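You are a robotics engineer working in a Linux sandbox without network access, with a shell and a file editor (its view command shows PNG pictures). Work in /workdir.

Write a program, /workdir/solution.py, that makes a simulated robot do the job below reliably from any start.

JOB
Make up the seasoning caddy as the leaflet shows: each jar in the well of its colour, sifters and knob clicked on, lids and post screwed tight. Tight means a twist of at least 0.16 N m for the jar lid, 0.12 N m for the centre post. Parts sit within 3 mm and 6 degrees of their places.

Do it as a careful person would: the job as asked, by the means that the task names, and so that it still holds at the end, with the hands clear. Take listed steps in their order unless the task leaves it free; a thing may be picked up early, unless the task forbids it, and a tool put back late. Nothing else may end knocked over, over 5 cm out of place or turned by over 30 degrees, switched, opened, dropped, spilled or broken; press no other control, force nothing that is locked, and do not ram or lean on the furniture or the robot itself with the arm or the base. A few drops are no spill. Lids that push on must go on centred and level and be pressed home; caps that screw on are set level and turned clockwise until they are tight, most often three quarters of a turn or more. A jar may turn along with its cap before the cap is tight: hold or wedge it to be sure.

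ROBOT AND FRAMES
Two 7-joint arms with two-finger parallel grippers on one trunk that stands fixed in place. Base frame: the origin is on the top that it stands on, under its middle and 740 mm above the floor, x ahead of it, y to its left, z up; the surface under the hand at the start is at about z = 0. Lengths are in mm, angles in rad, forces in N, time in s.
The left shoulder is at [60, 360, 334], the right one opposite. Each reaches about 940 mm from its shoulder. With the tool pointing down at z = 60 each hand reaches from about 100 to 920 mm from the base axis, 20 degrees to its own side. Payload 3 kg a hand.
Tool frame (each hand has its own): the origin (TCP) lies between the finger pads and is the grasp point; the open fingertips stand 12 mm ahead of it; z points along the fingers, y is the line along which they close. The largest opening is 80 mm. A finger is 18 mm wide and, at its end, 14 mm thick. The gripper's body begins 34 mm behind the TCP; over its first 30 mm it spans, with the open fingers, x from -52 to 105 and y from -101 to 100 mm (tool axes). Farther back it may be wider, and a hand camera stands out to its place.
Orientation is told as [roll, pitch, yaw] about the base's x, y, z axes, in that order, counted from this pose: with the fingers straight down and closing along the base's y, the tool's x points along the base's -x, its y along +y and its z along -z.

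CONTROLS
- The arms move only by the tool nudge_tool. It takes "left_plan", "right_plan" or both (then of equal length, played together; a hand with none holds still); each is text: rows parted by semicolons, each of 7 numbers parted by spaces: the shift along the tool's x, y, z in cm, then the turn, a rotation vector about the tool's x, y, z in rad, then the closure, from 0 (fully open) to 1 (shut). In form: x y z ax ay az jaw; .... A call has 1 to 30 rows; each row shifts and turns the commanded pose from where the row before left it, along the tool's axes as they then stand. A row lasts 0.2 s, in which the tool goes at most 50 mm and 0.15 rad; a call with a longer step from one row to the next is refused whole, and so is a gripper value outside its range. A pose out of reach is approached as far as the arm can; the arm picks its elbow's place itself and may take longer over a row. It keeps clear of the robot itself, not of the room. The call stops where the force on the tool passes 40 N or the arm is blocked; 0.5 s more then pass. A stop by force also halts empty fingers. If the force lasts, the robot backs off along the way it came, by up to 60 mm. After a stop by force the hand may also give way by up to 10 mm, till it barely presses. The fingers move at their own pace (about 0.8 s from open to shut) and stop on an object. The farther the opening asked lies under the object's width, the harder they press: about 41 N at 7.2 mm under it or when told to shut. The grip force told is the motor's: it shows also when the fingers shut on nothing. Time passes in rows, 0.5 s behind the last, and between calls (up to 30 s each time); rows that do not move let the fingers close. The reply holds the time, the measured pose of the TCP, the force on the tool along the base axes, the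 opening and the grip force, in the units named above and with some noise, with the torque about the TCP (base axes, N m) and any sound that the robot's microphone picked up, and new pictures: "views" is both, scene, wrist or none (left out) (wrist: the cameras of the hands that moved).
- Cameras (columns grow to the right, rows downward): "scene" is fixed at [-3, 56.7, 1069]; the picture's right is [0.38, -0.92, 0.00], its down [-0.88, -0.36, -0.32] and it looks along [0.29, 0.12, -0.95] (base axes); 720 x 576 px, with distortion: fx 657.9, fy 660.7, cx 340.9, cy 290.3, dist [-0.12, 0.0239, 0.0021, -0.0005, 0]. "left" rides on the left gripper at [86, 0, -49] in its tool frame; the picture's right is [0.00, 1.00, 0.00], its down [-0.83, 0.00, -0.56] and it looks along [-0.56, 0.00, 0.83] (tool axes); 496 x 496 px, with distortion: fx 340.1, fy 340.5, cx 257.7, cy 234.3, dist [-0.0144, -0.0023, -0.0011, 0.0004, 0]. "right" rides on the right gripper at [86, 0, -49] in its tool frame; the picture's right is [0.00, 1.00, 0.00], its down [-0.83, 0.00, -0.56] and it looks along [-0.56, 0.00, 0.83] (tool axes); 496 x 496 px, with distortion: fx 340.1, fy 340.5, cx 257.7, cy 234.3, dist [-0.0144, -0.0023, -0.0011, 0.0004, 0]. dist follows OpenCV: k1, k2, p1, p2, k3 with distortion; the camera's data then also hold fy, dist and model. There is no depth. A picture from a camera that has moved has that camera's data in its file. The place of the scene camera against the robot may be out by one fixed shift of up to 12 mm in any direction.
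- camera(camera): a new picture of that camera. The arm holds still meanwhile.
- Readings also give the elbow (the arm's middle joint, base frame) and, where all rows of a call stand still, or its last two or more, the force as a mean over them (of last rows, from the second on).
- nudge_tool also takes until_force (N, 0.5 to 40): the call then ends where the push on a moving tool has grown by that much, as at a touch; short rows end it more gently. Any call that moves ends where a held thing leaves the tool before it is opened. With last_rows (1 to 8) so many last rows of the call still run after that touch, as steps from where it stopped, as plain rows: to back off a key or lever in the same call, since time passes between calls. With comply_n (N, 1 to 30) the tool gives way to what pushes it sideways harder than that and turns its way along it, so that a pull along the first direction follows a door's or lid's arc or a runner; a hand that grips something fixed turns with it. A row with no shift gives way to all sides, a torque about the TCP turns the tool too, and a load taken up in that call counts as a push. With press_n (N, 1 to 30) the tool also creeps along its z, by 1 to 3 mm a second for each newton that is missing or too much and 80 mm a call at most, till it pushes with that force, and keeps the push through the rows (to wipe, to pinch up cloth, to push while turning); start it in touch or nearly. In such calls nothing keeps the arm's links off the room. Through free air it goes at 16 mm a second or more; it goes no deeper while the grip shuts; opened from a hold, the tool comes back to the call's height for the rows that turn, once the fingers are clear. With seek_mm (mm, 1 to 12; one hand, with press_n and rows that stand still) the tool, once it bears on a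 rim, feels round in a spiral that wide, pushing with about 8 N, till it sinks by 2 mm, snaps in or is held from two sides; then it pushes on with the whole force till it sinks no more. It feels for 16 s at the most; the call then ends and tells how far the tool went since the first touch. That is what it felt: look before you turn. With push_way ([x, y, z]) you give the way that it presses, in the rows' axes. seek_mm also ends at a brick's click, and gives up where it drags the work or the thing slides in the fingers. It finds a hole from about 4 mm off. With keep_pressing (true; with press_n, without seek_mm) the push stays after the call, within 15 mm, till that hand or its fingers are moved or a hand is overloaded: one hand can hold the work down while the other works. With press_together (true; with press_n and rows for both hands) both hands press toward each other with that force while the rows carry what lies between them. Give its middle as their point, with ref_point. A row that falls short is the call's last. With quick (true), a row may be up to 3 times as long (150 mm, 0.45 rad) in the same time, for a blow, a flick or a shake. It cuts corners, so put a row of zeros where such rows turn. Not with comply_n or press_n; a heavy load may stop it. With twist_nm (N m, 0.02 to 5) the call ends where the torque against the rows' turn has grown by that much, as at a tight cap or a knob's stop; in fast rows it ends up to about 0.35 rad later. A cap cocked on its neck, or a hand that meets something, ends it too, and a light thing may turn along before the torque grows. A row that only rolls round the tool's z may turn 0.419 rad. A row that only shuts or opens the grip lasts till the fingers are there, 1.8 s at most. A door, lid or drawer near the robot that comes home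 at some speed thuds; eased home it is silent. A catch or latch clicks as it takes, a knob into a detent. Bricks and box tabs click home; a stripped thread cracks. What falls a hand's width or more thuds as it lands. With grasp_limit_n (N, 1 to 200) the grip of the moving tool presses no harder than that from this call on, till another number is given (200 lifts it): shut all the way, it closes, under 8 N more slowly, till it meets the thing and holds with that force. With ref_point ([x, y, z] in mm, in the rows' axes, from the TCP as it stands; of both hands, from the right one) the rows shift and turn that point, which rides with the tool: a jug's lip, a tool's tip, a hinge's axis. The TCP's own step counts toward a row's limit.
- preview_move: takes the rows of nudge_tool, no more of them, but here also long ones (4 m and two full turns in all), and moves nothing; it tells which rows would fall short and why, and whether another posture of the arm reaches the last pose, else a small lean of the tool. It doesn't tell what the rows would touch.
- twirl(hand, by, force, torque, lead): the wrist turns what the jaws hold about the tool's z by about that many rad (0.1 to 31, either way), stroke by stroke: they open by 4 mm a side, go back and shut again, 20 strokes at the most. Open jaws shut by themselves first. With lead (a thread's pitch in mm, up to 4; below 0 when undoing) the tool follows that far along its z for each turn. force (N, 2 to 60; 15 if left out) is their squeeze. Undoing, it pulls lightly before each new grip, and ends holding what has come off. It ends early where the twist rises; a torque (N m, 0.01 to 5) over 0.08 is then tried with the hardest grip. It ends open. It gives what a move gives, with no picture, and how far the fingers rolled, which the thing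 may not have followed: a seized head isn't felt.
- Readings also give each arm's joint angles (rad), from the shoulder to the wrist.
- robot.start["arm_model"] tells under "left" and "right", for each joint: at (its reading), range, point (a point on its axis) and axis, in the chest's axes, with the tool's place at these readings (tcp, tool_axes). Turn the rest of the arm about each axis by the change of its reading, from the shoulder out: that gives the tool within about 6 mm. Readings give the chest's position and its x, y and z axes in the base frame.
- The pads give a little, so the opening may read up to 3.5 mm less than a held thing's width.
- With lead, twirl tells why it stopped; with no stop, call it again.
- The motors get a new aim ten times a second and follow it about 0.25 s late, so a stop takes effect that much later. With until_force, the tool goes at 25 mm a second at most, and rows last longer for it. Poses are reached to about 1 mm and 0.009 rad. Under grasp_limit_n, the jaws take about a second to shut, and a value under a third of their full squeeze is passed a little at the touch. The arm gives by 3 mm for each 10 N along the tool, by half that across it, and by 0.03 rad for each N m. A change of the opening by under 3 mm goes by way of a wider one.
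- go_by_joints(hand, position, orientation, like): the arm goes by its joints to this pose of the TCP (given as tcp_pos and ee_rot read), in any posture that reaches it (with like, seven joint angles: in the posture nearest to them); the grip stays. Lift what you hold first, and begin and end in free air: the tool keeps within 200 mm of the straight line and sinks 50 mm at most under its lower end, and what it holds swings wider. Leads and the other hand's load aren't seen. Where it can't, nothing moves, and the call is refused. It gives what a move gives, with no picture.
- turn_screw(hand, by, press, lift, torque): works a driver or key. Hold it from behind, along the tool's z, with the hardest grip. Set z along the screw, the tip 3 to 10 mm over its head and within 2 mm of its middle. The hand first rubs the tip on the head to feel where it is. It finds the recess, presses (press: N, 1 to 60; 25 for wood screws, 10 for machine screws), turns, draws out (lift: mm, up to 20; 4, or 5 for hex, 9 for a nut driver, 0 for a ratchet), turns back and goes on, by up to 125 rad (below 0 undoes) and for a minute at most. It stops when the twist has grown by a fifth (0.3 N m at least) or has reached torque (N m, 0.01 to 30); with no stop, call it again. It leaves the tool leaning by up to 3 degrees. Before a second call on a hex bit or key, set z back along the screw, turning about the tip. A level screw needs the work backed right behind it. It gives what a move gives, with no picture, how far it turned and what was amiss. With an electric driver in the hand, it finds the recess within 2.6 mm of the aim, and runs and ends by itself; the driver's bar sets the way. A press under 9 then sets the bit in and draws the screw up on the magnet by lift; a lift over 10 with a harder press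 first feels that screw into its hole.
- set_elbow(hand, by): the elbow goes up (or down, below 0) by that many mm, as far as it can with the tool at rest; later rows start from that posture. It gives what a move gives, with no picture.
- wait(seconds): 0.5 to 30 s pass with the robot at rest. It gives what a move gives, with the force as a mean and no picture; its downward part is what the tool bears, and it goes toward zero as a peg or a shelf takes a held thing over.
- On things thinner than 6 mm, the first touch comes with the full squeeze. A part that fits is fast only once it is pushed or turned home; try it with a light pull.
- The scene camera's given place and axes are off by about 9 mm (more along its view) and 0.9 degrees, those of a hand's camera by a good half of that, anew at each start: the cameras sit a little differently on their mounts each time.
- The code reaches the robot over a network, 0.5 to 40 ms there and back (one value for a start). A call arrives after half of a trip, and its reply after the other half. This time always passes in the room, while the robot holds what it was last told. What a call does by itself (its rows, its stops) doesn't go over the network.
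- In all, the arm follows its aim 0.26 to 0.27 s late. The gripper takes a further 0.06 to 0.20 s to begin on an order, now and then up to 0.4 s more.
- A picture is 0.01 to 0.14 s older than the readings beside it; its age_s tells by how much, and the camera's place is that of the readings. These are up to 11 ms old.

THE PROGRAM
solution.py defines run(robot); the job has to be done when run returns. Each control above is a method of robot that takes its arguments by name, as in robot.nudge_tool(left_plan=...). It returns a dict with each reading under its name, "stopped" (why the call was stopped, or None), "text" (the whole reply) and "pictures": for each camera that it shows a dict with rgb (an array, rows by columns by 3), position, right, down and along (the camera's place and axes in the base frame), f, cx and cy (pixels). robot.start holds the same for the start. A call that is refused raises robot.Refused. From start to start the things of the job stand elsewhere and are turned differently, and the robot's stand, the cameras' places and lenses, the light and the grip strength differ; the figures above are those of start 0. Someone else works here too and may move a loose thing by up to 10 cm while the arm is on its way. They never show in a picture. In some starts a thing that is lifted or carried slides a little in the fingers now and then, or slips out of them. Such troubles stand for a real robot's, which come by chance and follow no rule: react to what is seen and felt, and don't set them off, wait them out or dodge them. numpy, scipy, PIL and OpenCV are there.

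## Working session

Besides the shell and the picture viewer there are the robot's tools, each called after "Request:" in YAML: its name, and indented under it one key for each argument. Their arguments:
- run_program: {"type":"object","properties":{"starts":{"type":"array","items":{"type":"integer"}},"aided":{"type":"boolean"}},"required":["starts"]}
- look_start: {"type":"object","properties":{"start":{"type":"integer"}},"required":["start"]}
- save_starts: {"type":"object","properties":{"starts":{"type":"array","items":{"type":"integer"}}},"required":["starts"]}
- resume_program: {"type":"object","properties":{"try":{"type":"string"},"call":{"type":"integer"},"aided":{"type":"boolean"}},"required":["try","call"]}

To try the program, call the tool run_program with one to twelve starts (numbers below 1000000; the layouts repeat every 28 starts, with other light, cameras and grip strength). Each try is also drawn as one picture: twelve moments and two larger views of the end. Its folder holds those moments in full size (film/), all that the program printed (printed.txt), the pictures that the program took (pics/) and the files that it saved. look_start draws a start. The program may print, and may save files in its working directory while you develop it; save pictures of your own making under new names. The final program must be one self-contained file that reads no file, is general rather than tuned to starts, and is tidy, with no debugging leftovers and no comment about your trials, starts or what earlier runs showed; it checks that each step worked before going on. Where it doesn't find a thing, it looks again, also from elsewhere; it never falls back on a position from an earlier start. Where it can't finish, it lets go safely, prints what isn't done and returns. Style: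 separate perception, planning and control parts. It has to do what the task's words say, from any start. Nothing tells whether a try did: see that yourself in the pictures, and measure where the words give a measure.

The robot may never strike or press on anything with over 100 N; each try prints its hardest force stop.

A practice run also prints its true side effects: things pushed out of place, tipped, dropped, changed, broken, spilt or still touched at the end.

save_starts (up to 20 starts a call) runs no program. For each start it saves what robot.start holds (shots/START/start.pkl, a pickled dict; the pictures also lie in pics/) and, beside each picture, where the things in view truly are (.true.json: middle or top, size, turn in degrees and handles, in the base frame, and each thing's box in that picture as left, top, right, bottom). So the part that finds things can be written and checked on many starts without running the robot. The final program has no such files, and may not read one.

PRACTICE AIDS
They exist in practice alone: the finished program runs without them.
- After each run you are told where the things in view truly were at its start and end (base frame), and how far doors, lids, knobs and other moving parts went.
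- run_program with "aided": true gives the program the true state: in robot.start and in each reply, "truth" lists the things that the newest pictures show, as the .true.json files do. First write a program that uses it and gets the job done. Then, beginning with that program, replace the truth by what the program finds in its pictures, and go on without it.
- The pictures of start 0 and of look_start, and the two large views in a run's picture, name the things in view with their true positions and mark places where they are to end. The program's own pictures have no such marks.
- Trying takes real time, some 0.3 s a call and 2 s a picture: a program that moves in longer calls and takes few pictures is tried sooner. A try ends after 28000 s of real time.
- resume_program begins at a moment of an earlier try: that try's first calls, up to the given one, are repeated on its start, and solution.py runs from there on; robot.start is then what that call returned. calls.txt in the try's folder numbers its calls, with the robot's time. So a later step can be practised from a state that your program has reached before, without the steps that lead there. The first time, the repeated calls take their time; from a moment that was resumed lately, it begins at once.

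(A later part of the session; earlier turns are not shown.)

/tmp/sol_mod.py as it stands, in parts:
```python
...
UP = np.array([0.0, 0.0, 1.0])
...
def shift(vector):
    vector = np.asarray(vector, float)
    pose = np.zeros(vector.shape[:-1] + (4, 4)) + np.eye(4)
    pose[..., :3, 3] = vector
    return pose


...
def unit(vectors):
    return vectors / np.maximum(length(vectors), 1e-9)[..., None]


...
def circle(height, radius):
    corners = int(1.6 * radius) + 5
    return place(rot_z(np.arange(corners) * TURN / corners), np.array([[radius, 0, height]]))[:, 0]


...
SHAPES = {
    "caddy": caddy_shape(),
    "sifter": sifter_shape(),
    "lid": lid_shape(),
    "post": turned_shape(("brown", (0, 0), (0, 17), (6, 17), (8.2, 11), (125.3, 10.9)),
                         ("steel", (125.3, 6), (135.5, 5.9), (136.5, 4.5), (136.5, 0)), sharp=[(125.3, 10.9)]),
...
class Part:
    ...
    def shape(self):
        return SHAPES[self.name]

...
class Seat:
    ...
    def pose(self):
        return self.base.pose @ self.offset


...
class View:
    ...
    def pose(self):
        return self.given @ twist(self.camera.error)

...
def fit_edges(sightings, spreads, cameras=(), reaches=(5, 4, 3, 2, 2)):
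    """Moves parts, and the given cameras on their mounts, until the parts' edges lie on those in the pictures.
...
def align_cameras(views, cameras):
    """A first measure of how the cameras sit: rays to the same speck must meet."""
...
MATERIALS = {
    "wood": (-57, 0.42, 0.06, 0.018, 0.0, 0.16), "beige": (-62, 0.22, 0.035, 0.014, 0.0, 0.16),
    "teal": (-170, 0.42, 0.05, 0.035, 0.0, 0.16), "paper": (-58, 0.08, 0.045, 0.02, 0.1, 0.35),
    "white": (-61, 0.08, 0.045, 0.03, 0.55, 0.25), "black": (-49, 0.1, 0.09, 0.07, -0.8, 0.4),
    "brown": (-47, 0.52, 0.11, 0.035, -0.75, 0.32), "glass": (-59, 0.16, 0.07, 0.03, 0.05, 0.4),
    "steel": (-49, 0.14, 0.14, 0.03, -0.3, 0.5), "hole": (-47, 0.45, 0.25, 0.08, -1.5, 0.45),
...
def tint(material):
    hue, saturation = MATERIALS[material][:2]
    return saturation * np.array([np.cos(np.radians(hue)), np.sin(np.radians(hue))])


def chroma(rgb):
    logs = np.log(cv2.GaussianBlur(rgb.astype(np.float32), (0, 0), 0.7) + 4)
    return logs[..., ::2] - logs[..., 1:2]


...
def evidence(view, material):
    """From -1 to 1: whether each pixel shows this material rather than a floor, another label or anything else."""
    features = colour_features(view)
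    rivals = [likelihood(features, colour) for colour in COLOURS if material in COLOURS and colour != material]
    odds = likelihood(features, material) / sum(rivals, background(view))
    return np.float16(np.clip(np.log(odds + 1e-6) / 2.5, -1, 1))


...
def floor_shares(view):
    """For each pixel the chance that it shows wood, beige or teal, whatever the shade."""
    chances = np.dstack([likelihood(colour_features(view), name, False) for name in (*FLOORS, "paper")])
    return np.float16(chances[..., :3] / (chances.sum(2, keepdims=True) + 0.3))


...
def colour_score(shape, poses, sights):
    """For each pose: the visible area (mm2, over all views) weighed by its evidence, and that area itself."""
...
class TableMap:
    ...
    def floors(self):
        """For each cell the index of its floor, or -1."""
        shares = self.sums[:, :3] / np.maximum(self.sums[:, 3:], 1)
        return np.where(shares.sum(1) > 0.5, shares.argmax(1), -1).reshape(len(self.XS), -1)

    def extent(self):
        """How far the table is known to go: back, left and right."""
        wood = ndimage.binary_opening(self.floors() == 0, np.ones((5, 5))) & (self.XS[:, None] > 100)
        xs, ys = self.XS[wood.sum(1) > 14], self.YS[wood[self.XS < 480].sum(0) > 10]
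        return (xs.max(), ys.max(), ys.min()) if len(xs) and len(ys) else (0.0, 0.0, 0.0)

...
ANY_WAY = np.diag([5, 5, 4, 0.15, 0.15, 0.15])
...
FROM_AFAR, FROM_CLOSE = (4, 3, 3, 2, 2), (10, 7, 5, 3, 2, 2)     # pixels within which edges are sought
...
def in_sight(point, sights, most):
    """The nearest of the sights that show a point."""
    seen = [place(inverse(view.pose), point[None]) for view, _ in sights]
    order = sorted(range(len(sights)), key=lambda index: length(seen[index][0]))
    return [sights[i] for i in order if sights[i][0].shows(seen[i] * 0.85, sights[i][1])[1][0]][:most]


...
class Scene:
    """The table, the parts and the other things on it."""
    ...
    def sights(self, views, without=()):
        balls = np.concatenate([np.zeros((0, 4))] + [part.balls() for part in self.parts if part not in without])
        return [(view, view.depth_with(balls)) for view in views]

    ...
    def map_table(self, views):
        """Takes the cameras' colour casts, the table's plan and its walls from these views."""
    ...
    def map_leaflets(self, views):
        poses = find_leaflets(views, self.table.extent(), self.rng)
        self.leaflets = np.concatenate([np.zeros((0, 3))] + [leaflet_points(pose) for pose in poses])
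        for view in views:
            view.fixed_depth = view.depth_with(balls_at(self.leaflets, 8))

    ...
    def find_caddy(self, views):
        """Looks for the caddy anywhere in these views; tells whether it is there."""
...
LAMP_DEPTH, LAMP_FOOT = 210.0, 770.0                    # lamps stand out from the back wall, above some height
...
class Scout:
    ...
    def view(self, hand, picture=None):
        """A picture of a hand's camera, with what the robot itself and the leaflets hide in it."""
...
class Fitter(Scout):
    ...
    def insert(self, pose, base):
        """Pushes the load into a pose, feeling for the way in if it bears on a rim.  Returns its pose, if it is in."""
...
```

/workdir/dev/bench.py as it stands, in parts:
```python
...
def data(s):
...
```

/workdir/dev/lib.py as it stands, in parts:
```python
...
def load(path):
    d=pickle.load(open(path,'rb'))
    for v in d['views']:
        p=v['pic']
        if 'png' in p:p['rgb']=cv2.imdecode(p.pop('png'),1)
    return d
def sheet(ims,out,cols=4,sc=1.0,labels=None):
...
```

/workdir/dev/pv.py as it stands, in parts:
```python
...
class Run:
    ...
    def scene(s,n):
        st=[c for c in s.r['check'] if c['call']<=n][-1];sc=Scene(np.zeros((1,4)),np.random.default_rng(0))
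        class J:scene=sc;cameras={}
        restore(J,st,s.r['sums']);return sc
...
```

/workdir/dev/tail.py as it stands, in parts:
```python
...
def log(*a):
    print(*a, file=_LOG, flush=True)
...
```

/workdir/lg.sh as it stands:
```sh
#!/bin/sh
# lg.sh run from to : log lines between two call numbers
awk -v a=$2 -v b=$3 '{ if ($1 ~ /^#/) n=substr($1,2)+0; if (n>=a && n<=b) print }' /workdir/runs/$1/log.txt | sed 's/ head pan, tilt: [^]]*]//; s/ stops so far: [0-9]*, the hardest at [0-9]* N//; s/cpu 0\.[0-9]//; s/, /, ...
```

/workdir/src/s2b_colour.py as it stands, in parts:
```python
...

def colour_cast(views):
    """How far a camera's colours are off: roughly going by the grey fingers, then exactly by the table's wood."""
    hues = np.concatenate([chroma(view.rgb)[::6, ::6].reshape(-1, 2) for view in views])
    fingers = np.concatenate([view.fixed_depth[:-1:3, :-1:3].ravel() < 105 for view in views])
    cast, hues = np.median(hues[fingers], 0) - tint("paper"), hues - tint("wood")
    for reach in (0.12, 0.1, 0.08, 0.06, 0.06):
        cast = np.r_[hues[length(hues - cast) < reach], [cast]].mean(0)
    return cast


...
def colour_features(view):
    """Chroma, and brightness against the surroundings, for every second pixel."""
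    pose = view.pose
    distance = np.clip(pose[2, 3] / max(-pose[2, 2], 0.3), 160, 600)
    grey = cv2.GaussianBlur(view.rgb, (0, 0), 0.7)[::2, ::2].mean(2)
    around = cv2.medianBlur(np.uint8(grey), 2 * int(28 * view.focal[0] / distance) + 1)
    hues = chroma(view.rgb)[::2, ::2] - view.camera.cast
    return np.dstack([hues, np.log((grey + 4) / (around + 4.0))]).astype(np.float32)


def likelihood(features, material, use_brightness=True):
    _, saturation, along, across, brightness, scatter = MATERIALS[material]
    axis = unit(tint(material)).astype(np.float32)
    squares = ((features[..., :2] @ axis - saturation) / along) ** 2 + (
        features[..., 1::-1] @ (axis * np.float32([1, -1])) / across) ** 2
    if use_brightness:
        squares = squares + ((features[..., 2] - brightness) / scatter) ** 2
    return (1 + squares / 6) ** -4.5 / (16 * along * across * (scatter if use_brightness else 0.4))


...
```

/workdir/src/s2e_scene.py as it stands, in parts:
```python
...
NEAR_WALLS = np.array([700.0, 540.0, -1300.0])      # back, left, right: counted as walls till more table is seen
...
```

```bash
cd /workdir; export OMP_NUM_THREADS=1 OPENBLAS_NUM_THREADS=1; cat > dev/t3.py <<'E'
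import glob,cv2,numpy as np,os,re
from collections import defaultdict
R=defaultdict(list)
for d in glob.glob('shots/*'):
    s=int(d.split('/')[-1]);o=[]
    for h in('left','right','scene'):
        f=glob.glob(f'{d}/pics/*{h}.png')
        a=cv2.imread(f[0])[::3,::3];o.append(f"{np.median(a.mean(2)):.0f}"+(f"({(a.max(2)>=250).mean():.2f})" if (a.max(2)>=250).mean()>.03 else ''))
    R[s%28].append((s,'/'.join(o)))
for k in sorted(R):print(k,'  '.join(f'{s}:{o}' for s,o in sorted(R[k])))
E
python -m dev.t3
```

```text
0 0:102/113/86(0.04)  112:122/101/118  140:103/101/115  168:120/90/128
1 1:104/96/91  113:93/93/96  141:109/118/102  169:107/113/108
2 2:114/96/75  114:85/122/81(0.05)  142:101/98/89(0.05)  170:87/106/77(0.05)
3 3:111/120/111  115:91/90/88  143:121/87/96(0.07)  171:93/95/79
4 4:115/112/96  116:106/116/84  144:78/88/88  172:117/120/108
5 5:95/117/127  117:94/88/98(0.05)  145:102/108/94(0.04)  173:97/104/113
6 6:74/102/92  118:70/102/80  146:88/115/110(0.04)  174:90/92/81
7 7:131(0.08)/147/118(0.05)  119:121(0.04)/97/90  147:81/102/101  175:88/97/98(0.04)
8 8:88/97/105  120:104/117/100(0.03)  148:73/101/91  176:111/93/90
9 9:108/102/80  121:154(0.22)/119/119  149:95/97/81(0.05)  177:88/93/71
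10 10:100/124/116  122:102/92/98  150:110/123/125  178:108/121/122(0.04)
11 11:105(0.08)/100/94  123:78/111/98  151:88/115/108(0.07)
12 12:98/93/89  124:95/106/88  152:121/121/130
13 13:101/97/96  125:88/102/85  153:72/93/76
14 14:118/116/93(0.07)  126:105/104/92(0.05)  154:114/97/93
15 15:90/98/82  127:111/124/120(0.05)  155:83/93/91
16 16:81/89/90  100:107/131/80  128:93/98/78(0.04)  156:88/94/79(0.05)
17 17:90/112/109(0.07)  101:86/90/82  129:81/92/88(0.03)  157:99/108/94(0.05)
18 18:113/122/117  102:99/91/100  130:107/128/121(0.04)  158:87/113/88
19 19:100/88/95  47:85/72/92  103:97/94/98(0.03)  131:76/92/101  159:92/132/97(0.05)
20 20:74/96/89  104:85/127/90  132:77/103/88(0.05)  160:109/90/100
21 21:89/97/94  105:106/222(0.46)/110(0.04)  133:116/123/125(0.06)  161:95/88/95
22 22:99/102/86  106:112/127/108(0.03)  134:97/102/97  162:77/97/110
23 23:94/93/88  107:100/90/80(0.05)  135:82/73/79(0.05)  163:119/116/96(0.08)
24 24:105/89/111  108:105/97/89(0.08)  136:103/103/86(0.05)  164:101/72/97
25 25:116/115/91(0.07)  109:113/117/97(0.06)  137:99/128/117(0.08)  165:92/102/73
26 26:98/107/94  110:85/97/103  138:62/106/87  166:104/135/96(0.06)
27 27:93/97/77(0.04)  111:70/86/80(0.05)  139:107/95/100(0.07)  167:130(0.13)/135/98
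```

```bash
cd /workdir; export OMP_NUM_THREADS=1 OPENBLAS_NUM_THREADS=1; ./lg.sh 043_start105 372 404 175 | grep -v "camera\|ADVANCE\|RECOVER"; cat > dev/t4.py <<'E'
from dev.pv import *
import sys
R=Run(sys.argv[1]);sc=R.scene(int(sys.argv[2]))
print(sc.table.extent(),sc.walls,len(sc.leaflets),len(sc.clutter))
f=sc.table.floors();im=np.zeros(f.shape+(3,),np.uint8)
for k,c in enumerate([(200,150,80),(230,220,200),(40,160,150)]):im[f==k]=c
im=cv2.resize(im,None,fx=4,fy=4,interpolation=cv2.INTER_NEAREST)
px=lambda p:(int((p[1]-sc.table.YS[0])/2+2),int((p[0]-sc.table.XS[0])/2+2))
h=cv2.resize(np.uint8(sc.floor>0),None,fx=4,fy=4,interpolation=cv2.INTER_NEAREST)
cs,_=cv2.findContours(h,0,1);cv2.drawContours(im,cs,-1,(255,0,255),1)
for p in sc.clutter:cv2.circle(im,px(p),1,(255,0,0),-1)
for p in sc.leaflets:cv2.circle(im,px(p),0,(0,0,255),-1)
for p in sc.parts:cv2.circle(im,px(p.middle),int(p.shape.half_width/2),(0,255,0),1)
cv2.imwrite('t4.png',im[::-1,::-1,::-1])
E
python -m dev.t4 043_start105 80
```

```text
  #372 705.5 nudge5 l  p=[369.3,467.3,166.9] e=[0,0.0,1.72] F=[0.3,0,0.1] T=[0,0.02,-0.03] op=53.2 
MOVE sifter left from [429.4 287.7  10. ] to table [460. 256.   0.] cost 2.9
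  #373 711.3 go_by l  p=[424.6,385.0,175.3] e=[0.08,0.13,0.87] F=[-0.1,-0.4,0] T=[-0.01,-0.01,0.02] op=53.2 cpu 4.2
  #374 712.9 go_by l  p=[448.9,287.7,71.5] e=[0,0.3,0.02] F=[0.7,0.8,0.5] T=[0.04,-0.04,0.02] op=53.2 
CONFIRM sifter True grades [0.73,0.73,0.37,0.16,0.44,0.39,0.28,0.22,0.69,0.53,0.21,0.17] moved [0.2 0.3 0.2] at [429.6 288.   10.2] err [-0.4 -0.   0.2] tilt 17:16
  #376 716.1 nudge15 l {'until_force': 5} p=[435.8,288.0,31.4] e=[0.01,0.29,0.02] F=[0.2,-1.5,3.2] T=[0.37,-0.08,0.08] op=53.2  stopped in row 12 (left hand): force changed; t
  #377 717.9 nudge6 l  p=[449.0,287.3,71.2] e=[0.01,0.3,0.01] F=[-0.3,0.1,-0.6] T=[-0.02,0,-0.02] op=53.2 
MOVE sifter left from [429.6 288.   10.2] to table [460. 256.   0.] cost 2.7
  #378 722.3 go_by l  p=[448.7,287.7,72.4] e=[0,0.3,-0.01] F=[-0.2,-0.4,0.3] T=[-0.01,0.01,-0.07] op=53.2 cpu 3.1
CONFIRM sifter True grades [0.71,0.7,0.25,0.19,0.44,0.43,0.27,0.22] moved [ 0.1  0.3 -0.7] at [429.7 288.3   9.5] err [-0.3  0.3 -0.5] tilt 17:16
  #380 725.6 nudge16 l {'until_force': 5} p=[436.9,288.5,31.5] e=[0.01,0.29,0] F=[0,0.8,-0.2] T=[0.01,-0.04,-0.03] op=53.2  stopped in row 12 (left hand): force changed; the c
  #381 727.4 nudge6 l  p=[448.2,287.7,71.3] e=[0,0.3,-0.02] F=[0.7,-0.2,0.3] T=[-0.02,-0.01,0] op=53.2 
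MOVE sifter left from [429.7 288.3   9.5] to table [460. 256.   0.] cost 2.9
  #382 733.2 go_by l  p=[448.0,288.2,71.2] e=[0,0.29,-0.01] F=[0.5,-0.1,-0.7] T=[-0.01,0.01,-0.01] op=53.2 cpu 4.0
CONFIRM sifter True grades [0.67,0.66,0.32,0.18,0.46,0.44,0.28,0.26] moved [-0.   0.2 -0.1] at [429.7 288.5   9.5] err [-0.3  0.5 -0.5] tilt 16:16
  #384 736.2 nudge15 l {'until_force': 5} p=[437.4,287.1,32.7] e=[-0.01,0.28,-0.01] F=[0.5,-0.8,0.2] T=[-0.02,-0.02,-0.01] op=53.2  stopped in row 11 (left hand): force change
  #385 738.0 nudge6 l  p=[448.1,289.1,72.5] e=[-0.01,0.29,-0.01] F=[0.5,0.1,0.8] T=[-0.02,0,0.02] op=53.2 
MOVE sifter left from [429.7 288.5   9.5] to table [460. 256.   0.] cost 3.0
  #386 743.8 go_by l  p=[447.8,288.3,71.3] e=[0,0.29,0.02] F=[0,0.3,0] T=[0.03,0,0.01] op=53.2 cpu 4.4
CONFIRM sifter True grades [0.68,0.67,0.33,0.2,0.52,0.43,0.26,0.26] moved [ 0.  -0.3  0.2] at [429.8 288.1   9.7] err [-0.2  0.1 -0.3] tilt 17:16
  #388 746.8 nudge15 l {'until_force': 5} p=[437.0,288.8,32.6] e=[-0.01,0.29,0.01] F=[1.0,0.5,1.3] T=[0.08,0.02,-0.02] op=53.2  stopped in row 11 (left hand): force changed; t
  #389 748.5 nudge6 l  p=[447.7,288.0,71.9] e=[0,0.29,0.01] F=[-0.1,0.6,-0.2] T=[0.01,0.01,0.01] op=53.2 
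MOVE sifter left from [429.8 288.1   9.7] to table [460. 256.   0.] cost 3.4
  #390 754.4 go_by l  p=[448.3,288.7,71.6] e=[0,0.29,0.03] F=[0.4,-0.3,-0.3] T=[0,0.02,0.02] op=53.2 cpu 4.5
CONFIRM sifter True grades [0.67,0.67,0.2,0.18,0.5,0.41,0.25,0.21] moved [-0.2  0.1 -0. ] at [429.6 288.2   9.6] err [-0.4  0.2 -0.4] tilt 17:16
  #392 757.6 nudge15 l {'until_force': 5} p=[436.7,288.9,32.4] e=[0,0.29,0.03] F=[0,-0.1,1.7] T=[0.1,-0.03,0.01] op=53.2  stopped in row 12 (left hand): force changed; the com
  #393 759.4 nudge6 l  p=[447.7,287.7,72.2] e=[0,0.3,0.03] F=[0.4,0.8,0] T=[-0.01,0,0.02] op=53.2 
MOVE sifter left from [429.6 288.2   9.6] to table [460. 256.   0.] cost 3.7
  #394 765.8 go_by l  p=[400.1,292.6,175.0] e=[0.05,0.49,0.02] F=[0.4,-1.1,-0.6] T=[0.03,-0.02,0.01] op=53.2 cpu 4.8
  #395 767.7 go_by l  p=[415.9,261.1,113.7] e=[-0.12,0.45,-0.02] F=[-0.5,0.4,0.5] T=[0,0.03,0] op=53.2 
  #396 769.5 go_by l  p=[448.1,288.3,71.5] e=[0,0.3,0.02] F=[-0.8,-0.6,-0.4] T=[0.02,-0.03,-0.02] op=53.2 
CONFIRM sifter True grades [0.72,0.72,0.22,0.16,0.47,0.4,0.27,0.2] moved [ 0.2  0.3 -0.4] at [429.8 288.5   9.3] err [-0.2  0.5 -0.7] tilt 17:16
  #398 772.7 nudge16 l {'until_force': 5} p=[437.3,289.4,31.4] e=[0.01,0.29,0.04] F=[-1.0,0.5,1.0] T=[0.08,-0.03,0] op=53.2  stopped in row 12 (left hand): force changed; the 
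  #399 774.5 nudge6 l  p=[448.1,288.0,71.5] e=[0.01,0.29,0.03] F=[0.3,-0.2,0.4] T=[-0.02,0.01,0.02] op=53.2 
MOVE sifter left from [429.8 288.5   9.3] to table [460. 256.   0.] cost 3.4
  #400 779.9 go_by l  p=[444.2,289.2,173.4] e=[0.01,0.3,0.03] F=[-0.1,-0.7,0.4] T=[-0.01,0.03,0.01] op=53.2 cpu 4.1
  #401 781.5 go_by l  p=[448.7,288.0,71.3] e=[0,0.29,0] F=[0.2,0.8,-0.5] T=[-0.01,-0.01,0.02] op=53.2 
CONFIRM sifter True grades [0.7,0.7,0.26,0.16,0.45,0.41,0.26,0.22] moved [ 0.1 -0.3  0.1] at [429.9 288.2   9.4] err [-0.1  0.2 -0.6] tilt 17:16
  #403 784.6 nudge14 l {'until_force': 5} p=[436.2,288.4,31.5] e=[0.01,0.29,0] F=[0.6,-0.4,-0.3] T=[0.03,-0.04,-0.02] op=53.2  stopped in row 11 (left hand): force changed; th
  #404 786.3 nudge6 l  p=[447.4,287.5,71.9] e=[0,0.29,0] F=[-0.7,-1.3,0.4] T=[0,0.01,-0.04] op=53.2 
MOVE sifter right from [429.9 288.2   9.4] to table [460. 256.   0.] cost 3.6
(np.float64(780.0), np.float64(1144.0), np.float64(-64.0)) [  780.  1144. -1300.] 1622 811
```

```bash
cd /workdir; export OMP_NUM_THREADS=1 OPENBLAS_NUM_THREADS=1; cat > dev/t5.py <<'E'
import cv2,numpy as np
for f,box in (('039_right',(0,0,496,496)),('036_right',(200,170,496,400)),('000_right',(200,20,496,240))):
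    a=cv2.imread(f'runs/043_start105/pics/{f}.png')[box[1]:box[3],box[0]:box[2],::-1].reshape(-1,3).astype(float)
    print(f,[np.bincount(a[:,c].astype(int),minlength=256)[238:].tolist() for c in (0,)])
    if f!='039_right':
      for b in range(70,256,15):
        m=a[(abs(a[:,2]-b)<4)]
        if len(m)>30:print(b,len(m),np.median(m,0),np.log((np.median(m,0)+4)/(np.median(m,0)[1]+4)).round(2))
E
python -m dev.t5; cat src/s3_arm.py | sed -n 150,354p
```

```text
039_right [[449, 495, 575, 486, 566, 621, 617, 727, 722, 763, 815, 899, 1133, 2092, 5427, 13724, 25597, 82863]]
036_right [[188, 170, 191, 210, 219, 221, 184, 230, 244, 265, 280, 306, 334, 767, 2340, 6218, 11856, 36879]]
70 1189 [126.  77.  69.] [ 0.47  0.   -0.1 ]
85 605 [100.  94.  86.] [ 0.06  0.   -0.09]
100 346 [109. 105.  98.] [ 0.04  0.   -0.07]
115 228 [232. 180. 116.] [ 0.25  0.   -0.43]
130 2086 [248. 197. 131.] [ 0.23  0.   -0.4 ]
145 3224 [255. 214. 145.] [ 0.17  0.   -0.38]
160 4957 [255. 239. 160.] [ 0.06  0.   -0.39]
175 4739 [255. 254. 175.] [ 0.    0.   -0.37]
190 4901 [255. 255. 190.] [ 0.    0.   -0.29]
205 3136 [255. 255. 205.] [ 0.    0.   -0.21]
220 1841 [255. 255. 220.] [ 0.    0.   -0.15]
235 497 [255. 255. 235.] [ 0.    0.   -0.08]
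250 1755 [254. 254. 252.] [ 0.    0.   -0.01]
000_right [[40, 48, 60, 51, 71, 90, 92, 87, 96, 99, 108, 107, 145, 490, 2099, 6681, 13407, 39199]]
70 91 [138. 108.  71.] [ 0.24  0.   -0.4 ]
85 201 [159. 127.  86.] [ 0.22  0.   -0.38]
100 266 [190. 151. 100.] [ 0.22  0.   -0.4 ]
115 420 [222. 176. 115.] [ 0.23  0.   -0.41]
130 1947 [253. 201. 131.] [ 0.23  0.   -0.42]
145 4322 [255. 219. 145.] [ 0.15  0.   -0.4 ]
160 6721 [255. 241. 160.] [ 0.06  0.   -0.4 ]
175 7676 [255. 255. 175.] [ 0.    0.   -0.37]
190 6092 [255. 255. 190.] [ 0.    0.   -0.29]
205 2594 [255. 255. 205.] [ 0.    0.   -0.21]


FEET, MAST = stand_points()
STAND = np.r_[FEET, MAST]
STAND_TREE = cKDTree(STAND)
KEEP_OUT = cKDTree(FEET - np.sign(FEET) * [0, 9, 0])    # the feet of the arms as the robot's own control sees them
BERTH = 36.0                                            # how far it keeps a hand off; low fingers may come nearer
LAMP_DEPTH, LAMP_FOOT = 210.0, 770.0                    # lamps stand out from the back wall, above some height


def under_stand(point):
    return length(STAND[STAND[:, 2] < 141, :2] - point[:2]).min() < 12


class Room:
    """Everything that one arm must keep off: table, walls, things, the robot itself."""

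    FAR = 45.0

    def __init__(self, hand, points, walls, other_joints, barred=(), link_berth=20.0, floor=BOARD):
        self.arm, self.barred, self.link_berth, self.floor = ARMS[hand], barred, link_berth, floor
        self.things = cKDTree(np.concatenate([points, [[0, 0, -1e4]]]), balanced_tree=False)
        self.walls = walls
        self.other = None
        if other_joints is not None:
            links, tool = ARMS[other_hand(hand)].balls(other_joints)
            self.other = np.concatenate([links, carry_balls(tool, hand_balls(80)[::3] + [0, 0, 0, 8])])
            self.other[:, 3] += 45

    def _gaps(self, tree, balls, berth=0.0):
        apart, _ = tree.query(balls[..., :3], distance_upper_bound=self.FAR + berth + balls[..., 3].max(initial=0))
        return apart - balls[..., 3] - berth

    def gap(self, balls):
        """Free distance around each set of balls, the table top left aside."""
        back, left, right = self.walls
        x, y, z, radius = np.moveaxis(balls, -1, 0)
        lamps = np.maximum(back - LAMP_DEPTH - x, LAMP_FOOT - z)
        walls = np.min([back - x, lamps, left - y, y - right], 0) - radius - 10
        gaps = np.minimum(self._gaps(self.things, balls), self._gaps(STAND_TREE, balls, 2))
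        return np.minimum(np.minimum(gaps, walls).min(-1), self.FAR)

    def hand_gap(self, tools, opening):
        balls, body = carry_balls(tools, hand_balls(opening)), slice(len(HAND_BALLS))
        above_table = (balls[..., 2] - balls[..., 3])[..., body].min(-1) - self.floor
        kept_off = self._gaps(KEEP_OUT, balls, BERTH)
        kept_off = np.where(tools[..., 2, 3] < 26, kept_off[..., body].min(-1), kept_off.min(-1))
        return np.min([self.gap(balls), above_table, kept_off], 0)

    def arm_gap(self, joints):
        """Free distance around the links, and between the arm, its hand and the rest of the robot."""
        links, tool = self.arm.balls(joints)
        hand = carry_balls(tool, np.r_[HAND_BALLS[::2], HAND_BALLS[-3:-2], [(0, 40, 0, 12), (0, -40, 0, 12)]])
        column = links[..., LINK_OF_BALL <= 1, :]
        moving, outer = links[..., LINK_OF_BALL >= 2, :], links[..., LINK_OF_BALL >= 4, :]
        gaps = [self.gap(moving) - self.link_berth, (moving[..., 2] - moving[..., 3]).min(-1) - 20,
                ball_gap(outer, column) - 30, ball_gap(hand, column) - BERTH + 6,
                ball_gap(hand, links[..., (LINK_OF_BALL >= 2) & (LINK_OF_BALL <= 4), :]) + 12]
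        if self.other is not None:
            gaps.append(ball_gap(np.concatenate([moving, hand], -2), self.other))
        return np.min(gaps, 0)

    def free_path(self, joints, tools, opening):
        """The postures along a row of tool poses, as far as the arm can follow it without touching anything."""
        path = self.arm.follow(joints, tools)
        if not len(path):
            return path
        gaps = np.array([self.arm_gap(np.r_[[joints], path]) + 3,
                         self.hand_gap(np.r_[[self.arm.tool(joints)], tools[:len(path)]], opening)])
        free = (gaps[:, 1:] > np.minimum(gaps[:, :1] - 1, 0)).all(0)
        return path[:np.argmin(np.r_[free, False])]

    def best_postures(self, tools, near=None, tries=3):
        """For each tool pose the least awkward posture with free links: its cost (inf if none), its angles."""
        costs, chosen = np.full(len(tools), np.inf), np.zeros((len(tools), 7))
        index, joints = self.arm.postures(tools)
        cost = awkwardness(joints)
        if near is not None:
            cost = cost + 0.5 * abs(joints - near).max(1)
        for posture in self.barred:
            cost = cost + 15 * (abs(joints - posture).max(1) < 0.3)
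        for _ in range(tries):
            if not len(index):
                break
            order = np.lexsort((cost, index))
            first = order[np.r_[True, np.diff(index[order]) > 0]]
            gap = self.arm_gap(joints[first])
            free = first[gap > 0]
            costs[index[free]] = cost[free] + np.maximum(0, 20 - gap[gap > 0]) / 20
            chosen[index] = np.where(np.isinf(costs[index])[:, None], 0, chosen[index])
            chosen[index[first]] = joints[first]
            keep = np.isinf(costs[index]) & (abs(joints - chosen[index]).max(1) > 0.35)
            index, joints, cost = index[keep], joints[keep], cost[keep]
        return costs, chosen

    def sight(self, eyes, target, skip):
        """Whether nothing stands between each eye and the target; `skip` mm round the target don't count."""
        reach = length(eyes - target)[:, None]
        along = skip + (reach - skip) * np.linspace(0, 1, 24)
        points = target + unit(eyes - target)[:, None] * along[..., None]
        balls = np.concatenate([points, np.zeros(along.shape + (1,))], -1)
        columns = np.min([length(points[..., :2] - s[:2]).min(1) for s in SHOULDER.values()], 0)
        return (self._gaps(self.things, balls).min(1) > 10) & (self._gaps(STAND_TREE, balls).min(1) > 10) & (
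            columns > 75)


class Route:
    """Finds a way through joint space that rises just clear of loose things and keeps off all that is known."""

    def __init__(self, room, start, goal, opening, load, cruise, shunned, rng):
        self.room, self.opening, self.load, self.cruise, self.rng = room, opening, load, cruise, rng
        self.ends = np.array([start, goal])
        self.shunned = [joints for joints in shunned if abs(self.ends - joints).max(1).min() > 0.25]
        self.end_tools = room.arm.tool(self.ends)
        self.end_gaps, self.end_heights = self._measure(self.ends)[:2]

    def _measure(self, joints):
        tools = self.room.arm.tool(joints)
        hand = hand_balls(self.opening)
        balls = carry_balls(tools, hand if self.load is None else np.concatenate([hand, self.load]))
        gaps = np.minimum(self.room.gap(balls), self.room.arm_gap(joints) + 12)
        gaps = np.minimum(gaps, self.room.hand_gap(tools, self.opening) + 4)
        return gaps, (balls[..., 2] - balls[..., 3]).min(-1), tools

    def _free(self, joints, margin, slope):
        """Whether each posture is free.  Near the two ends less room will do, as they have less."""
        gaps, heights, tools = self._measure(joints)
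        for posture in self.shunned:
            gaps[abs(joints - posture).max(1) < 0.25] = -np.inf
        changes = tools[:, None, :3] - self.end_tools[:, :3]
        offsets, swings = changes[..., 3], 45 * length(length(changes[..., :3]))
        gap_needed = (np.minimum(self.end_gaps, 8) - 2.5 + 0.01 * margin * length(offsets)).min(1)
        away = np.maximum(length(offsets[..., :2]), swings)
        height_needed = (self.end_heights - 8 + slope * np.maximum(0, away - 15)).min(1)
        return (gaps > np.minimum(gap_needed, margin)) & (heights > np.minimum(height_needed, self.cruise))

    def _leg_free(self, first, second, margin, slope):
        steps = int(abs(second - first) @ [24, 24, 14, 18, 10, 10, 5]) + 3
        return self._free(np.linspace(first, second, steps)[1:-1], margin, slope).all()

    def _levelled(self, joints, heights):
        """These postures with the hand raised or lowered to some heights, as far as it will go."""
        _, now, tools = self._measure(joints)
        return [posture for start, tool, rise in zip(joints, tools, heights - now)
                for posture in self.room.arm.follow(start, straight(tool, rise * UP))[-1:]]

    def _above(self, end, most):
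        """Postures straight above one end of the way."""
        rise = np.arange(1, 9) * 35.0
        joints = self.room.arm.follow(self.ends[end], shift(rise[:, None] * UP) @ self.end_tools[end])
        joints = joints[:np.argmin(np.r_[joint_margin(joints, USUAL_RANGE).min(1) > -0.7, False])]
        enough = np.searchsorted(rise, self.cruise + 10 - self.end_heights[end])
        return [joints[i] for i in sorted({min(i, len(joints) - 1) for i in (enough, enough + 2, 7)[:most]}) if i >= 0]

    def _escape(self, end, margin, slope):
        """A chain of postures that leads from one end of the way into open room."""
        chain = [self.ends[end]]
        for _ in range(4):
            joints = chain[-1] + self.rng.normal(0, 0.25, (60, 7))
            joints = joints[(joint_margin(joints).min(1) > 0.05) & self._free(joints, margin, slope)]
            gaps, heights, _ = self._measure(joints)
            merit = np.minimum(gaps, 40) / 10 + np.minimum(heights, 300) / 50 - awkwardness(joints)
            chain += islice((step for step in joints[np.argsort(-merit)[:8]]
                             if self._leg_free(chain[-1], step, margin, slope)), 1)
        return chain[1:]

    def _random(self, count):
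        mix = self.rng.uniform(0, 1, (count, 1))
        joints = self.ends[0] * mix + self.ends[1] * (1 - mix)
        joints += self.rng.normal([0, -0.4, 0, -0.35, 0, 0.3, 0], [0.4, 0.3, 0.25, 0.3, 0.3, 0.3, 0.4], (count, 7))
        joints = np.clip(joints, USUAL_RANGE[:, 0] + 0.15, USUAL_RANGE[:, 1] - 0.15)
        return [*joints[::3], *self._levelled(joints, self.cruise + self.rng.uniform(20, 180, count))]

    def _search(self, nodes, margin, slope):
        """Shortest way from the first node to the second; legs are checked only when they are needed."""
        needless_rise = np.maximum(0, self._measure(nodes)[1] - max(self.cruise, *self.end_heights) - 30)
        cost = abs(nodes[:, None] - nodes).max(-1) + 0.4 + needless_rise / (400 if self.load is None else 100)
        queue, reached = [(0.0, 0.0, 0, 0)], {}
        while queue:
            _, so_far, node, before = heapq.heappop(queue)
            if node in reached or node and not self._leg_free(nodes[before], nodes[node], margin, slope):
                continue
            reached[node] = reached.get(before, []) + [nodes[node]]
            if node == 1:
                return reached[node]
            for after in set(range(len(nodes))) - set(reached):
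                total = so_far + cost[node, after]
                heapq.heappush(queue, (total + (after != 1) * cost[after, 1], total, after, node))
        return None

    def find(self):
        """The postures to go through, near enough to each other for the robot to go straight; or none."""
        between = self._levelled(np.linspace(*self.ends, 7)[1:-1], self.cruise + 40)
        for count, margin, slope in ((0, 20, 1.2), (16, 16, 0.8), (48, 10, 0.2)):
            above = [joints for end in (0, 1) for joints in self._above(end, 3 if count else 2)]
            escapes = [joints for end in (0, 1) if count for joints in self._escape(end, margin, slope)]
            extra = np.array(between + above + escapes + self._random(count)).reshape(-1, 7)
            nodes = np.concatenate([self.ends, extra[self._free(extra, margin, slope)]])
            way = self._search(nodes, margin, slope)
            if way:
                return [joints for first, second in zip(way, way[1:])
                        for joints in np.linspace(first, second, int(abs(second - first)[:6].max() / 1.1) + 2)[1:]]
        return []
```

```bash
cd /workdir; export OMP_NUM_THREADS=1 OPENBLAS_NUM_THREADS=1; cp -r src src_bak_043; grep -n "likelihood(\|colour_features(\|\.walls\|walls\b" src/*.py dev/hooks.py dev/tail.py dev/rec.py dev/dry.py | grep -v "^src/s2b" | cut -c1-170; cat dev/p9.py | head -30; cat dev/rec.py
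```

```text
src/s2c_table.py:4:# Perception: the table, its boards, the walls and the leaflets
src/s2e_scene.py:7:NEAR_WALLS = np.array([700.0, 540.0, -1300.0])      # back, left, right: counted as walls till more table is seen
src/s2e_scene.py:17:        self.walls = self.near_walls = np.r_[np.maximum(NEAR_WALLS[:2], taken), NEAR_WALLS[2]]
src/s2e_scene.py:75:        """Takes the cameras' colour casts, the table's plan and its walls from these views."""
src/s2e_scene.py:83:        self.walls = np.r_[np.maximum(self.near_walls[:2], self.table.extent()[:2]), NEAR_WALLS[2]]
src/s3_arm.py:165:    """Everything that one arm must keep off: table, walls, things, the robot itself."""
src/s3_arm.py:169:    def __init__(self, hand, points, walls, other_joints, barred=(), link_berth=20.0, floor=BOARD):
src/s3_arm.py:172:        self.walls = walls
src/s3_arm.py:185:        back, left, right = self.walls
src/s3_arm.py:188:        walls = np.min([back - x, lamps, left - y, y - right], 0) - radius - 10
src/s3_arm.py:190:        return np.minimum(np.minimum(gaps, walls).min(-1), self.FAR)
src/s4b_plan.py:173:        walls, margins = self.scene.walls, ()
src/s4b_plan.py:175:            walls = np.r_[np.maximum(walls[:2], cramped.cloud()[:, :2].max(0)) + 9, walls[2]]
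src/s4b_plan.py:177:        return Room(hand, self.scene.points(without), walls, other_joints, self.barred[hand], *margins)
src/s4b_plan.py:332:            openness = np.minimum(STAND_TREE.query(middles)[0], (room.walls[:2] - middles[:, :2]).min(1) + 60)
src/s4b_plan.py:370:        rooms = {hand: Room(hand, self.scene.points(), self.scene.walls, None, self.barred[hand]) for hand in HANDS}
src/s6_skills.py:128:            self.travel(hand, plan_rest(Room(hand, self.scene.points(), self.scene.walls, None)))
dev/tail.py:65:                clutter=np.float32(s.clutter), walls=s.walls, near_walls=s.near_walls, cams={h: (c.mount, c.error, c.cast) for h, c in job.cameras.items()}
dev/tail.py:72:    s.leaflets, s.clutter, s.walls, s.near_walls = st['leaflets'], st['clutter'], st['walls'], st['near_walls']
dev/rec.py:13:    s.leaflets,s.clutter,s.walls,s.near_walls=st['leaflets'],st['clutter'],st['walls'],st['near_walls']
from dev.p0 import *
def mask(v):
    col=np.concatenate([grid([60],[y],np.arange(140,380,30),[64]) for y in(360,-360)])
    v.fixed_depth=v.depth_with(np.r_[balls_at(STAND[::3],10),col])
def build(s):
    d,cams,A=setup(s)
    for v in A:mask(v)
    V=[v for v in A if v.tag in('start','side','survey')]
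    S=Scene(np.array([[550.,500,300,50]]),np.random.default_rng(0));t=time.time()
    align_cameras(V,list(cams.values()));S.map_table(V);S.map_leaflets(V);t1=time.time()
    S.find_caddy(V)
    for n in ['purple jar','red jar','yellow jar','green jar','blue jar','post','knob','lid','sifter']:S.find(n,V)
    t2=time.time();S.map_clutter(V);t3=time.time()
    for v in A:
        if v not in V:v.fixed_depth=v.depth_with(balls_at(S.leaflets,8))
    S.calibrate([v for v in A if v in V or v.tag=='caddy'],cams.values())
    print('==',s,'t',[round(x) for x in(t1-t,t2-t1,t3-t2,time.time()-t3)],'lacking',{n:S.lacking(n) for n in NEEDED if S.lacking(n)},'clutter',len(S.clutter))
    return d,cams,A,S
def match(p,TP):
    m=sorted(TP,key=lambda q:length(np.array(q.t['centre'][:2])-p.middle[:2]))[0];return m,p.middle-m.t['centre']
if __name__=='__main__':
  for s in map(int,sys.argv[1:]):
    d,cams,A,S=build(s);TP=truth_parts(d);out=[]
    pickle.dump((S,cams,A,d['truth']),open(f'/tmp/scene{s}.pkl','wb'))
    for p in S.parts:
        m,e=match(p,TP)
        if m.name!=p.name or length(e)>3 or abs(np.degrees(lean(p.pose))-m.t['tilt'])>3:out.append(f"{p.name}{'' if m.name==p.name else '?'+m.name} {e.round(0)} {np.degrees(lean(p.pose)):.0f}:{m.t['tilt']}")
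    print('  ',' | '.join(out))
from dev.p0 import *
def rec(folder):return pickle.load(open(f'/workdir/runs/{folder}/rec.pkl','rb'))
def truth0(r):
    T=[]
    for rep in [r['start']]+[x[2] for x in r['rec'] if x[2]]:
        for t in rep.get('truth',[]):
            if t['name'] in NAME and not any(u['name']==t['name'] and length(np.array(u['centre'])-t['centre'])<5 for u in T):T.append(t)
    return T
def restore(job,st,sums):
    s=job.scene
    s.parts=[Part(n,p) for n,p,_ in st['parts']]
    for p,(_,_,b) in zip(s.parts,st['parts']):p.base=None if b is None else s.parts[b]
    s.leaflets,s.clutter,s.walls,s.near_walls=st['leaflets'],st['clutter'],st['walls'],st['near_walls']
    s.table.sums=sums;s.floor=s.table.heights()
    for h,c in job.cameras.items():c.mount,c.error,c.cast=st['cams'][h]
if __name__=='__main__':
  for f in sys.argv[1:]:
    r=rec(f.split('/')[-1]);T=truth0(r);out=[]
    for n,pose,_ in r['check'][0]['parts']:
        p=Part(n,pose);c=[t for t in T if NAME[t['name']]==n]
        if not c:out.append(n+' untold');continue
        t=min(c,key=lambda t:length(p.middle-t['centre']));e=p.middle-t['centre']
        if length(e)>2.5 or abs(np.degrees(lean(pose))-t['tilt'])>3:out.append(f"{n} {e.round(0)} {np.degrees(lean(pose)):.0f}:{t['tilt']}")
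    print(f,' | '.join(out))
```

```bash
cd /workdir; export OMP_NUM_THREADS=1 OPENBLAS_NUM_THREADS=1; cat > dev/e1.py <<'E'
from dev.ed import sub
sub('s2b_colour','''def colour_cast(views):
    """How far a camera's colours are off: roughly going by the grey fingers, then exactly by the table's wood."""
    hues = np.concatenate([chroma(view.rgb)[::6, ::6].reshape(-1, 2) for view in views])
    fingers = np.concatenate([view.fixed_depth[:-1:3, :-1:3].ravel() < 105 for view in views])
    cast, hues = np.median(hues[fingers], 0) - tint("paper"), hues - tint("wood")
''','''def burnt_out(rgb):
    """Which channels have had more light than they can tell."""
    return cv2.GaussianBlur(rgb, (0, 0), 0.7) > 248


def colour_cast(views):
    """How far a camera's colours are off: roughly going by the grey fingers, then exactly by the table's wood."""
    hues = np.concatenate([chroma(view.rgb)[::6, ::6].reshape(-1, 2) for view in views])
    sound = np.concatenate([~burnt_out(view.rgb)[::6, ::6].any(2).ravel() for view in views])
    fingers = np.concatenate([view.fixed_depth[:-1:3, :-1:3].ravel() < 105 for view in views])
    cast, hues = np.median(hues[fingers & sound], 0) - tint("paper"), hues[sound] - tint("wood")
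''')
sub('s2b_colour','''    """Chroma, and brightness against the surroundings, for every second pixel."""''','''    """For every second pixel its chroma, its brightness against the surroundings and its burnt channels."""''')
sub('s2b_colour','''    hues = chroma(view.rgb)[::2, ::2] - view.camera.cast
    return np.dstack([hues, np.log((grey + 4) / (around + 4.0))]).astype(np.float32)


def likelihood(features, material, use_brightness=True):
    _, saturation, along, across, brightness, scatter = MATERIALS[material]
    axis = unit(tint(material)).astype(np.float32)
    squares = ((features[..., :2] @ axis - saturation) / along) ** 2 + (
        features[..., 1::-1] @ (axis * np.float32([1, -1])) / across) ** 2
    if use_brightness:
        squares = squares + ((features[..., 2] - brightness) / scatter) ** 2
    return (1 + squares / 6) ** -4.5 / (16 * along * across * (scatter if use_brightness else 0.4))
''','''    hues, burnt = chroma(view.rgb)[::2, ::2] - view.camera.cast, burnt_out(view.rgb)[::2, ::2]
    hues[burnt.all(2)] = tint("white")
    return np.float32(hues), np.float32(np.log((grey + 4) / (around + 4.0))), burnt & ~burnt.all(2, keepdims=True)


def likelihood(features, material, use_brightness=True):
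    """How likely a material is to look like each pixel.  A burnt channel may have had any light that suits it."""
    (hues, lightness, burnt), (*_, along, across, brightness, scatter) = features, MATERIALS[material]
    misses, spread = hues - np.float32(tint(material)), np.full(lightness.shape, along * across, np.float32)
    partly = np.nonzero(burnt[..., 0] | burnt[..., 1] | burnt[..., 2])
    excess = np.insert(misses[partly], 1, 0, 1)
    excess = np.where(burnt[partly], excess.max(1, keepdims=True, initial=0), excess)
    misses[partly] = excess[:, ::2] - excess[:, 1:2]
    spread[partly] *= (0.002 / (along * across)) ** (burnt[partly].sum(1) / 2)
    x, y = unit(tint(material))
    squares = ((misses @ np.float32([[x / along, -y / across], [y / along, x / across]])) ** 2).sum(2)
    if use_brightness:
        squares += ((lightness - brightness) / scatter) ** 2
    return (1 + squares / 6) ** -4.5 / (16 * spread * (scatter if use_brightness else 0.4))
''')
sub('s2e_scene','''NEAR_WALLS = np.array([700.0, 540.0, -1300.0])      # back, left, right: counted as walls till more table is seen
''','''NEAR_WALLS = np.array([700.0, 540.0])       # back and left: counted as walls till more table is seen
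''')
sub('s2e_scene','''        self.walls = self.near_walls = np.r_[np.maximum(NEAR_WALLS[:2], taken), NEAR_WALLS[2]]
''','''        self.near_walls = np.maximum(NEAR_WALLS, taken)
        self.walls = np.r_[self.near_walls, 0]
''')
sub('s2e_scene','''        self.walls = np.r_[np.maximum(self.near_walls[:2], self.table.extent()[:2]), NEAR_WALLS[2]]
''','''        self.walls = np.maximum(np.r_[self.near_walls[:2], -np.inf], self.table.extent())
''')
sub('s3_arm','''        walls = np.min([back - x, lamps, left - y, y - right], 0) - radius - 10
''','''        unseen = np.max([y - right, z - TALLEST_THING, 200 - x], 0)
        walls = np.min([back - x, lamps, left - y, unseen], 0) - radius - 10
''')
sub('s3_arm','''LAMP_DEPTH, LAMP_FOOT = 210.0, 770.0                    # lamps stand out from the back wall, above some height
''','''LAMP_DEPTH, LAMP_FOOT = 210.0, 770.0                    # lamps stand out from the back wall, above some height
TALLEST_THING = 260.0                                   # what may stand to the right of the table that was seen
''')
sub('s3_arm','''    """Everything that one arm must keep off: table, walls, things, the robot itself."""
''','''    """Everything that one arm must keep off: table, walls, things, the robot itself.

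    `walls` holds the x of the back wall, the y of the left one, and the y where the known table ends on the right.
    """
''')
E
python -m dev.e1; sed -i 's/np.r_\[self.near_walls\[:2\], -np.inf\]/np.r_[self.near_walls, -np.inf]/' src/s2e_scene.py
python - <<'E'
import pickle,glob
for f in sorted(glob.glob('/workdir/runs/04[23]_*/rec.pkl')):
    r=pickle.load(open(f,'rb'));print(f.split('/')[-2],[round(r['start'][h+'_tcp_pos'][2]) for h in('left','right')],[r['start'][h+'_tcp_pos'][:2] for h in('right',)])
E
python -m dev.bench 043_start105 043_start107
```

```text
042_start52 [294, 298] [[555.0, 73.5]]
043_start101 [351, 241] [[694.3, -360.1]]
043_start105 [263, 342] [[556.8, 57.7]]
043_start107 [278, 268] [[483.7, 36.3]]
043_start109 [280, 248] [[485.1, 9.1]]
043_start114 [270, 330] [[562.5, 81.1]]
043_start118 [296, 342] [[514.2, -376.7]]
043_start132 [285, 336] [[434.3, -512.8]]
043_start138 [265, 272] [[596.1, -47.5]]
043_start15 [263, 271] [[557.0, 40.7]]
043_start171 [354, 262] [[634.9, 82.0]]
043_start175 [354, 304] [[528.5, 8.8]]
== 043_start105 cpu 71 med 0.7 {'sifter': 2, 'lid': 3} knob [ 1. -1.  1.] 7:18
== 043_start107 cpu 88 med 0.7  knob [-8731.   675.    20.] 22:0
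```

```bash
cd /workdir; export OMP_NUM_THREADS=1 OPENBLAS_NUM_THREADS=1; cat > dev/t6.py <<'E'
from dev.bench import *
s=sys.argv[1]
cams,V,C,T=data(s);T=[t for t in T if t['name'] in NAME]
S=Scene(np.array([[550.,500,300,50]]),np.random.default_rng(0))
align_cameras(V,list(cams.values()));S.map_table(V);S.map_leaflets(V)
print({h:(c.error.round(3),c.cast) for h,c in cams.items()},S.table.extent(),len(S.leaflets))
print('run',Run(s).r['check'][0]['cams']['left'][1:],Run(s).r['check'][0]['cams']['right'][1:])
S.find_caddy(V)
for t in T:
    n=NAME[t['name']]
    if n in('lid','sifter'):
        c=np.array(t['centre']);p=Part(n,shift(c-UP*SHAPES[n].height/2-[0,0,.5]))
        o=[]
        for sg in in_sight(c,S.sights(V),8):
            q=Part(n,p.pose);sup=fit_edges({q:[sg]},{q:ANY_WAY},reaches=FROM_AFAR)[q];sc,ar=colour_score(q.shape,q.pose[None],[sg])
            o.append(f"{'L' if sg[0].camera is cams['left'] else 'R'} {sup:.2f}/{sc[0]/(ar[0]+1):.2f}")
        print(n,c,t['tilt'],' | '.join(o))
R=[v for v in V+C if v.camera is cams['right']][:6]
ims=[]
for v in R:
    ims+=[v.rgb[::2,::2],np.uint8(255*floor_shares(v).astype(float))]+[np.uint8(127+127*np.dstack([evidence(v,m).astype(float)]*3)) for m in('white','black','paper')]
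sheet(ims,'t1.png',5,1)
E
python -m dev.t6 043_start105
```

```text
{'left': (array([ 4.63,  2.19, -3.84, -0.  , -0.01,  0.  ]), array([-0.02, -0.04])), 'right': (array([ 16.23, -21.9 ,   0.82,  -0.06,   0.  ,   0.01]), array([-0.  , -0.02]))} (np.float64(804.0), np.float64(1144.0), np.float64(-360.0)) 3244
run (array([ 2.8 ,  0.72, -4.27, -0.  , -0.  ,  0.01]), array([-0.02, -0.04])) (array([17.15,  2.48, 12.59, -0.01,  0.  ,  0.01]), array([-0.01, -0.03]))
sifter [430. 288.   9.] 15 L 0.89/0.79 | L 0.81/0.76 | L 0.79/0.78 | L 0.91/0.80 | R 0.10/0.28 | R 0.11/-0.90
lid [155. 249.  11.] 0 L 0.87/0.95 | R 0.36/0.25 | L 0.90/0.66 | L 0.91/0.69
sifter [373.  45.   9.] 15 R 0.15/0.36 | R 0.25/0.72 | L 0.70/0.87 | L 0.91/0.84
lid [267. 169.  19.] 0 L 0.90/0.84 | R 0.34/0.35 | L 0.90/0.67 | R 0.10/0.15
sifter [148. 544.   5.] 0 L 0.84/0.37 | L 0.87/0.66 | L 0.87/0.82 | L 0.92/0.80 | L 0.90/0.77
lid [150. -27.  11.] 0 R 0.73/0.96 | L 0.90/0.78
sifter [260.  -2.   5.] 0 R 0.37/0.74 | R 0.08/-0.08 | L 0.90/0.81
lid [244. 248.  19.] 0 L 0.88/0.93 | L 0.89/0.68 | R 0.42/-0.11 | L 0.91/0.71
sifter [142. 172.   5.] 0 L 0.86/0.81 | R 0.22/0.12 | L 0.90/0.69 | L 0.89/0.82
lid [355. 137.  19.] 0 R 0.23/-0.38 | L 0.91/0.78 | L 0.89/0.66 | R 0.32/0.34
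```

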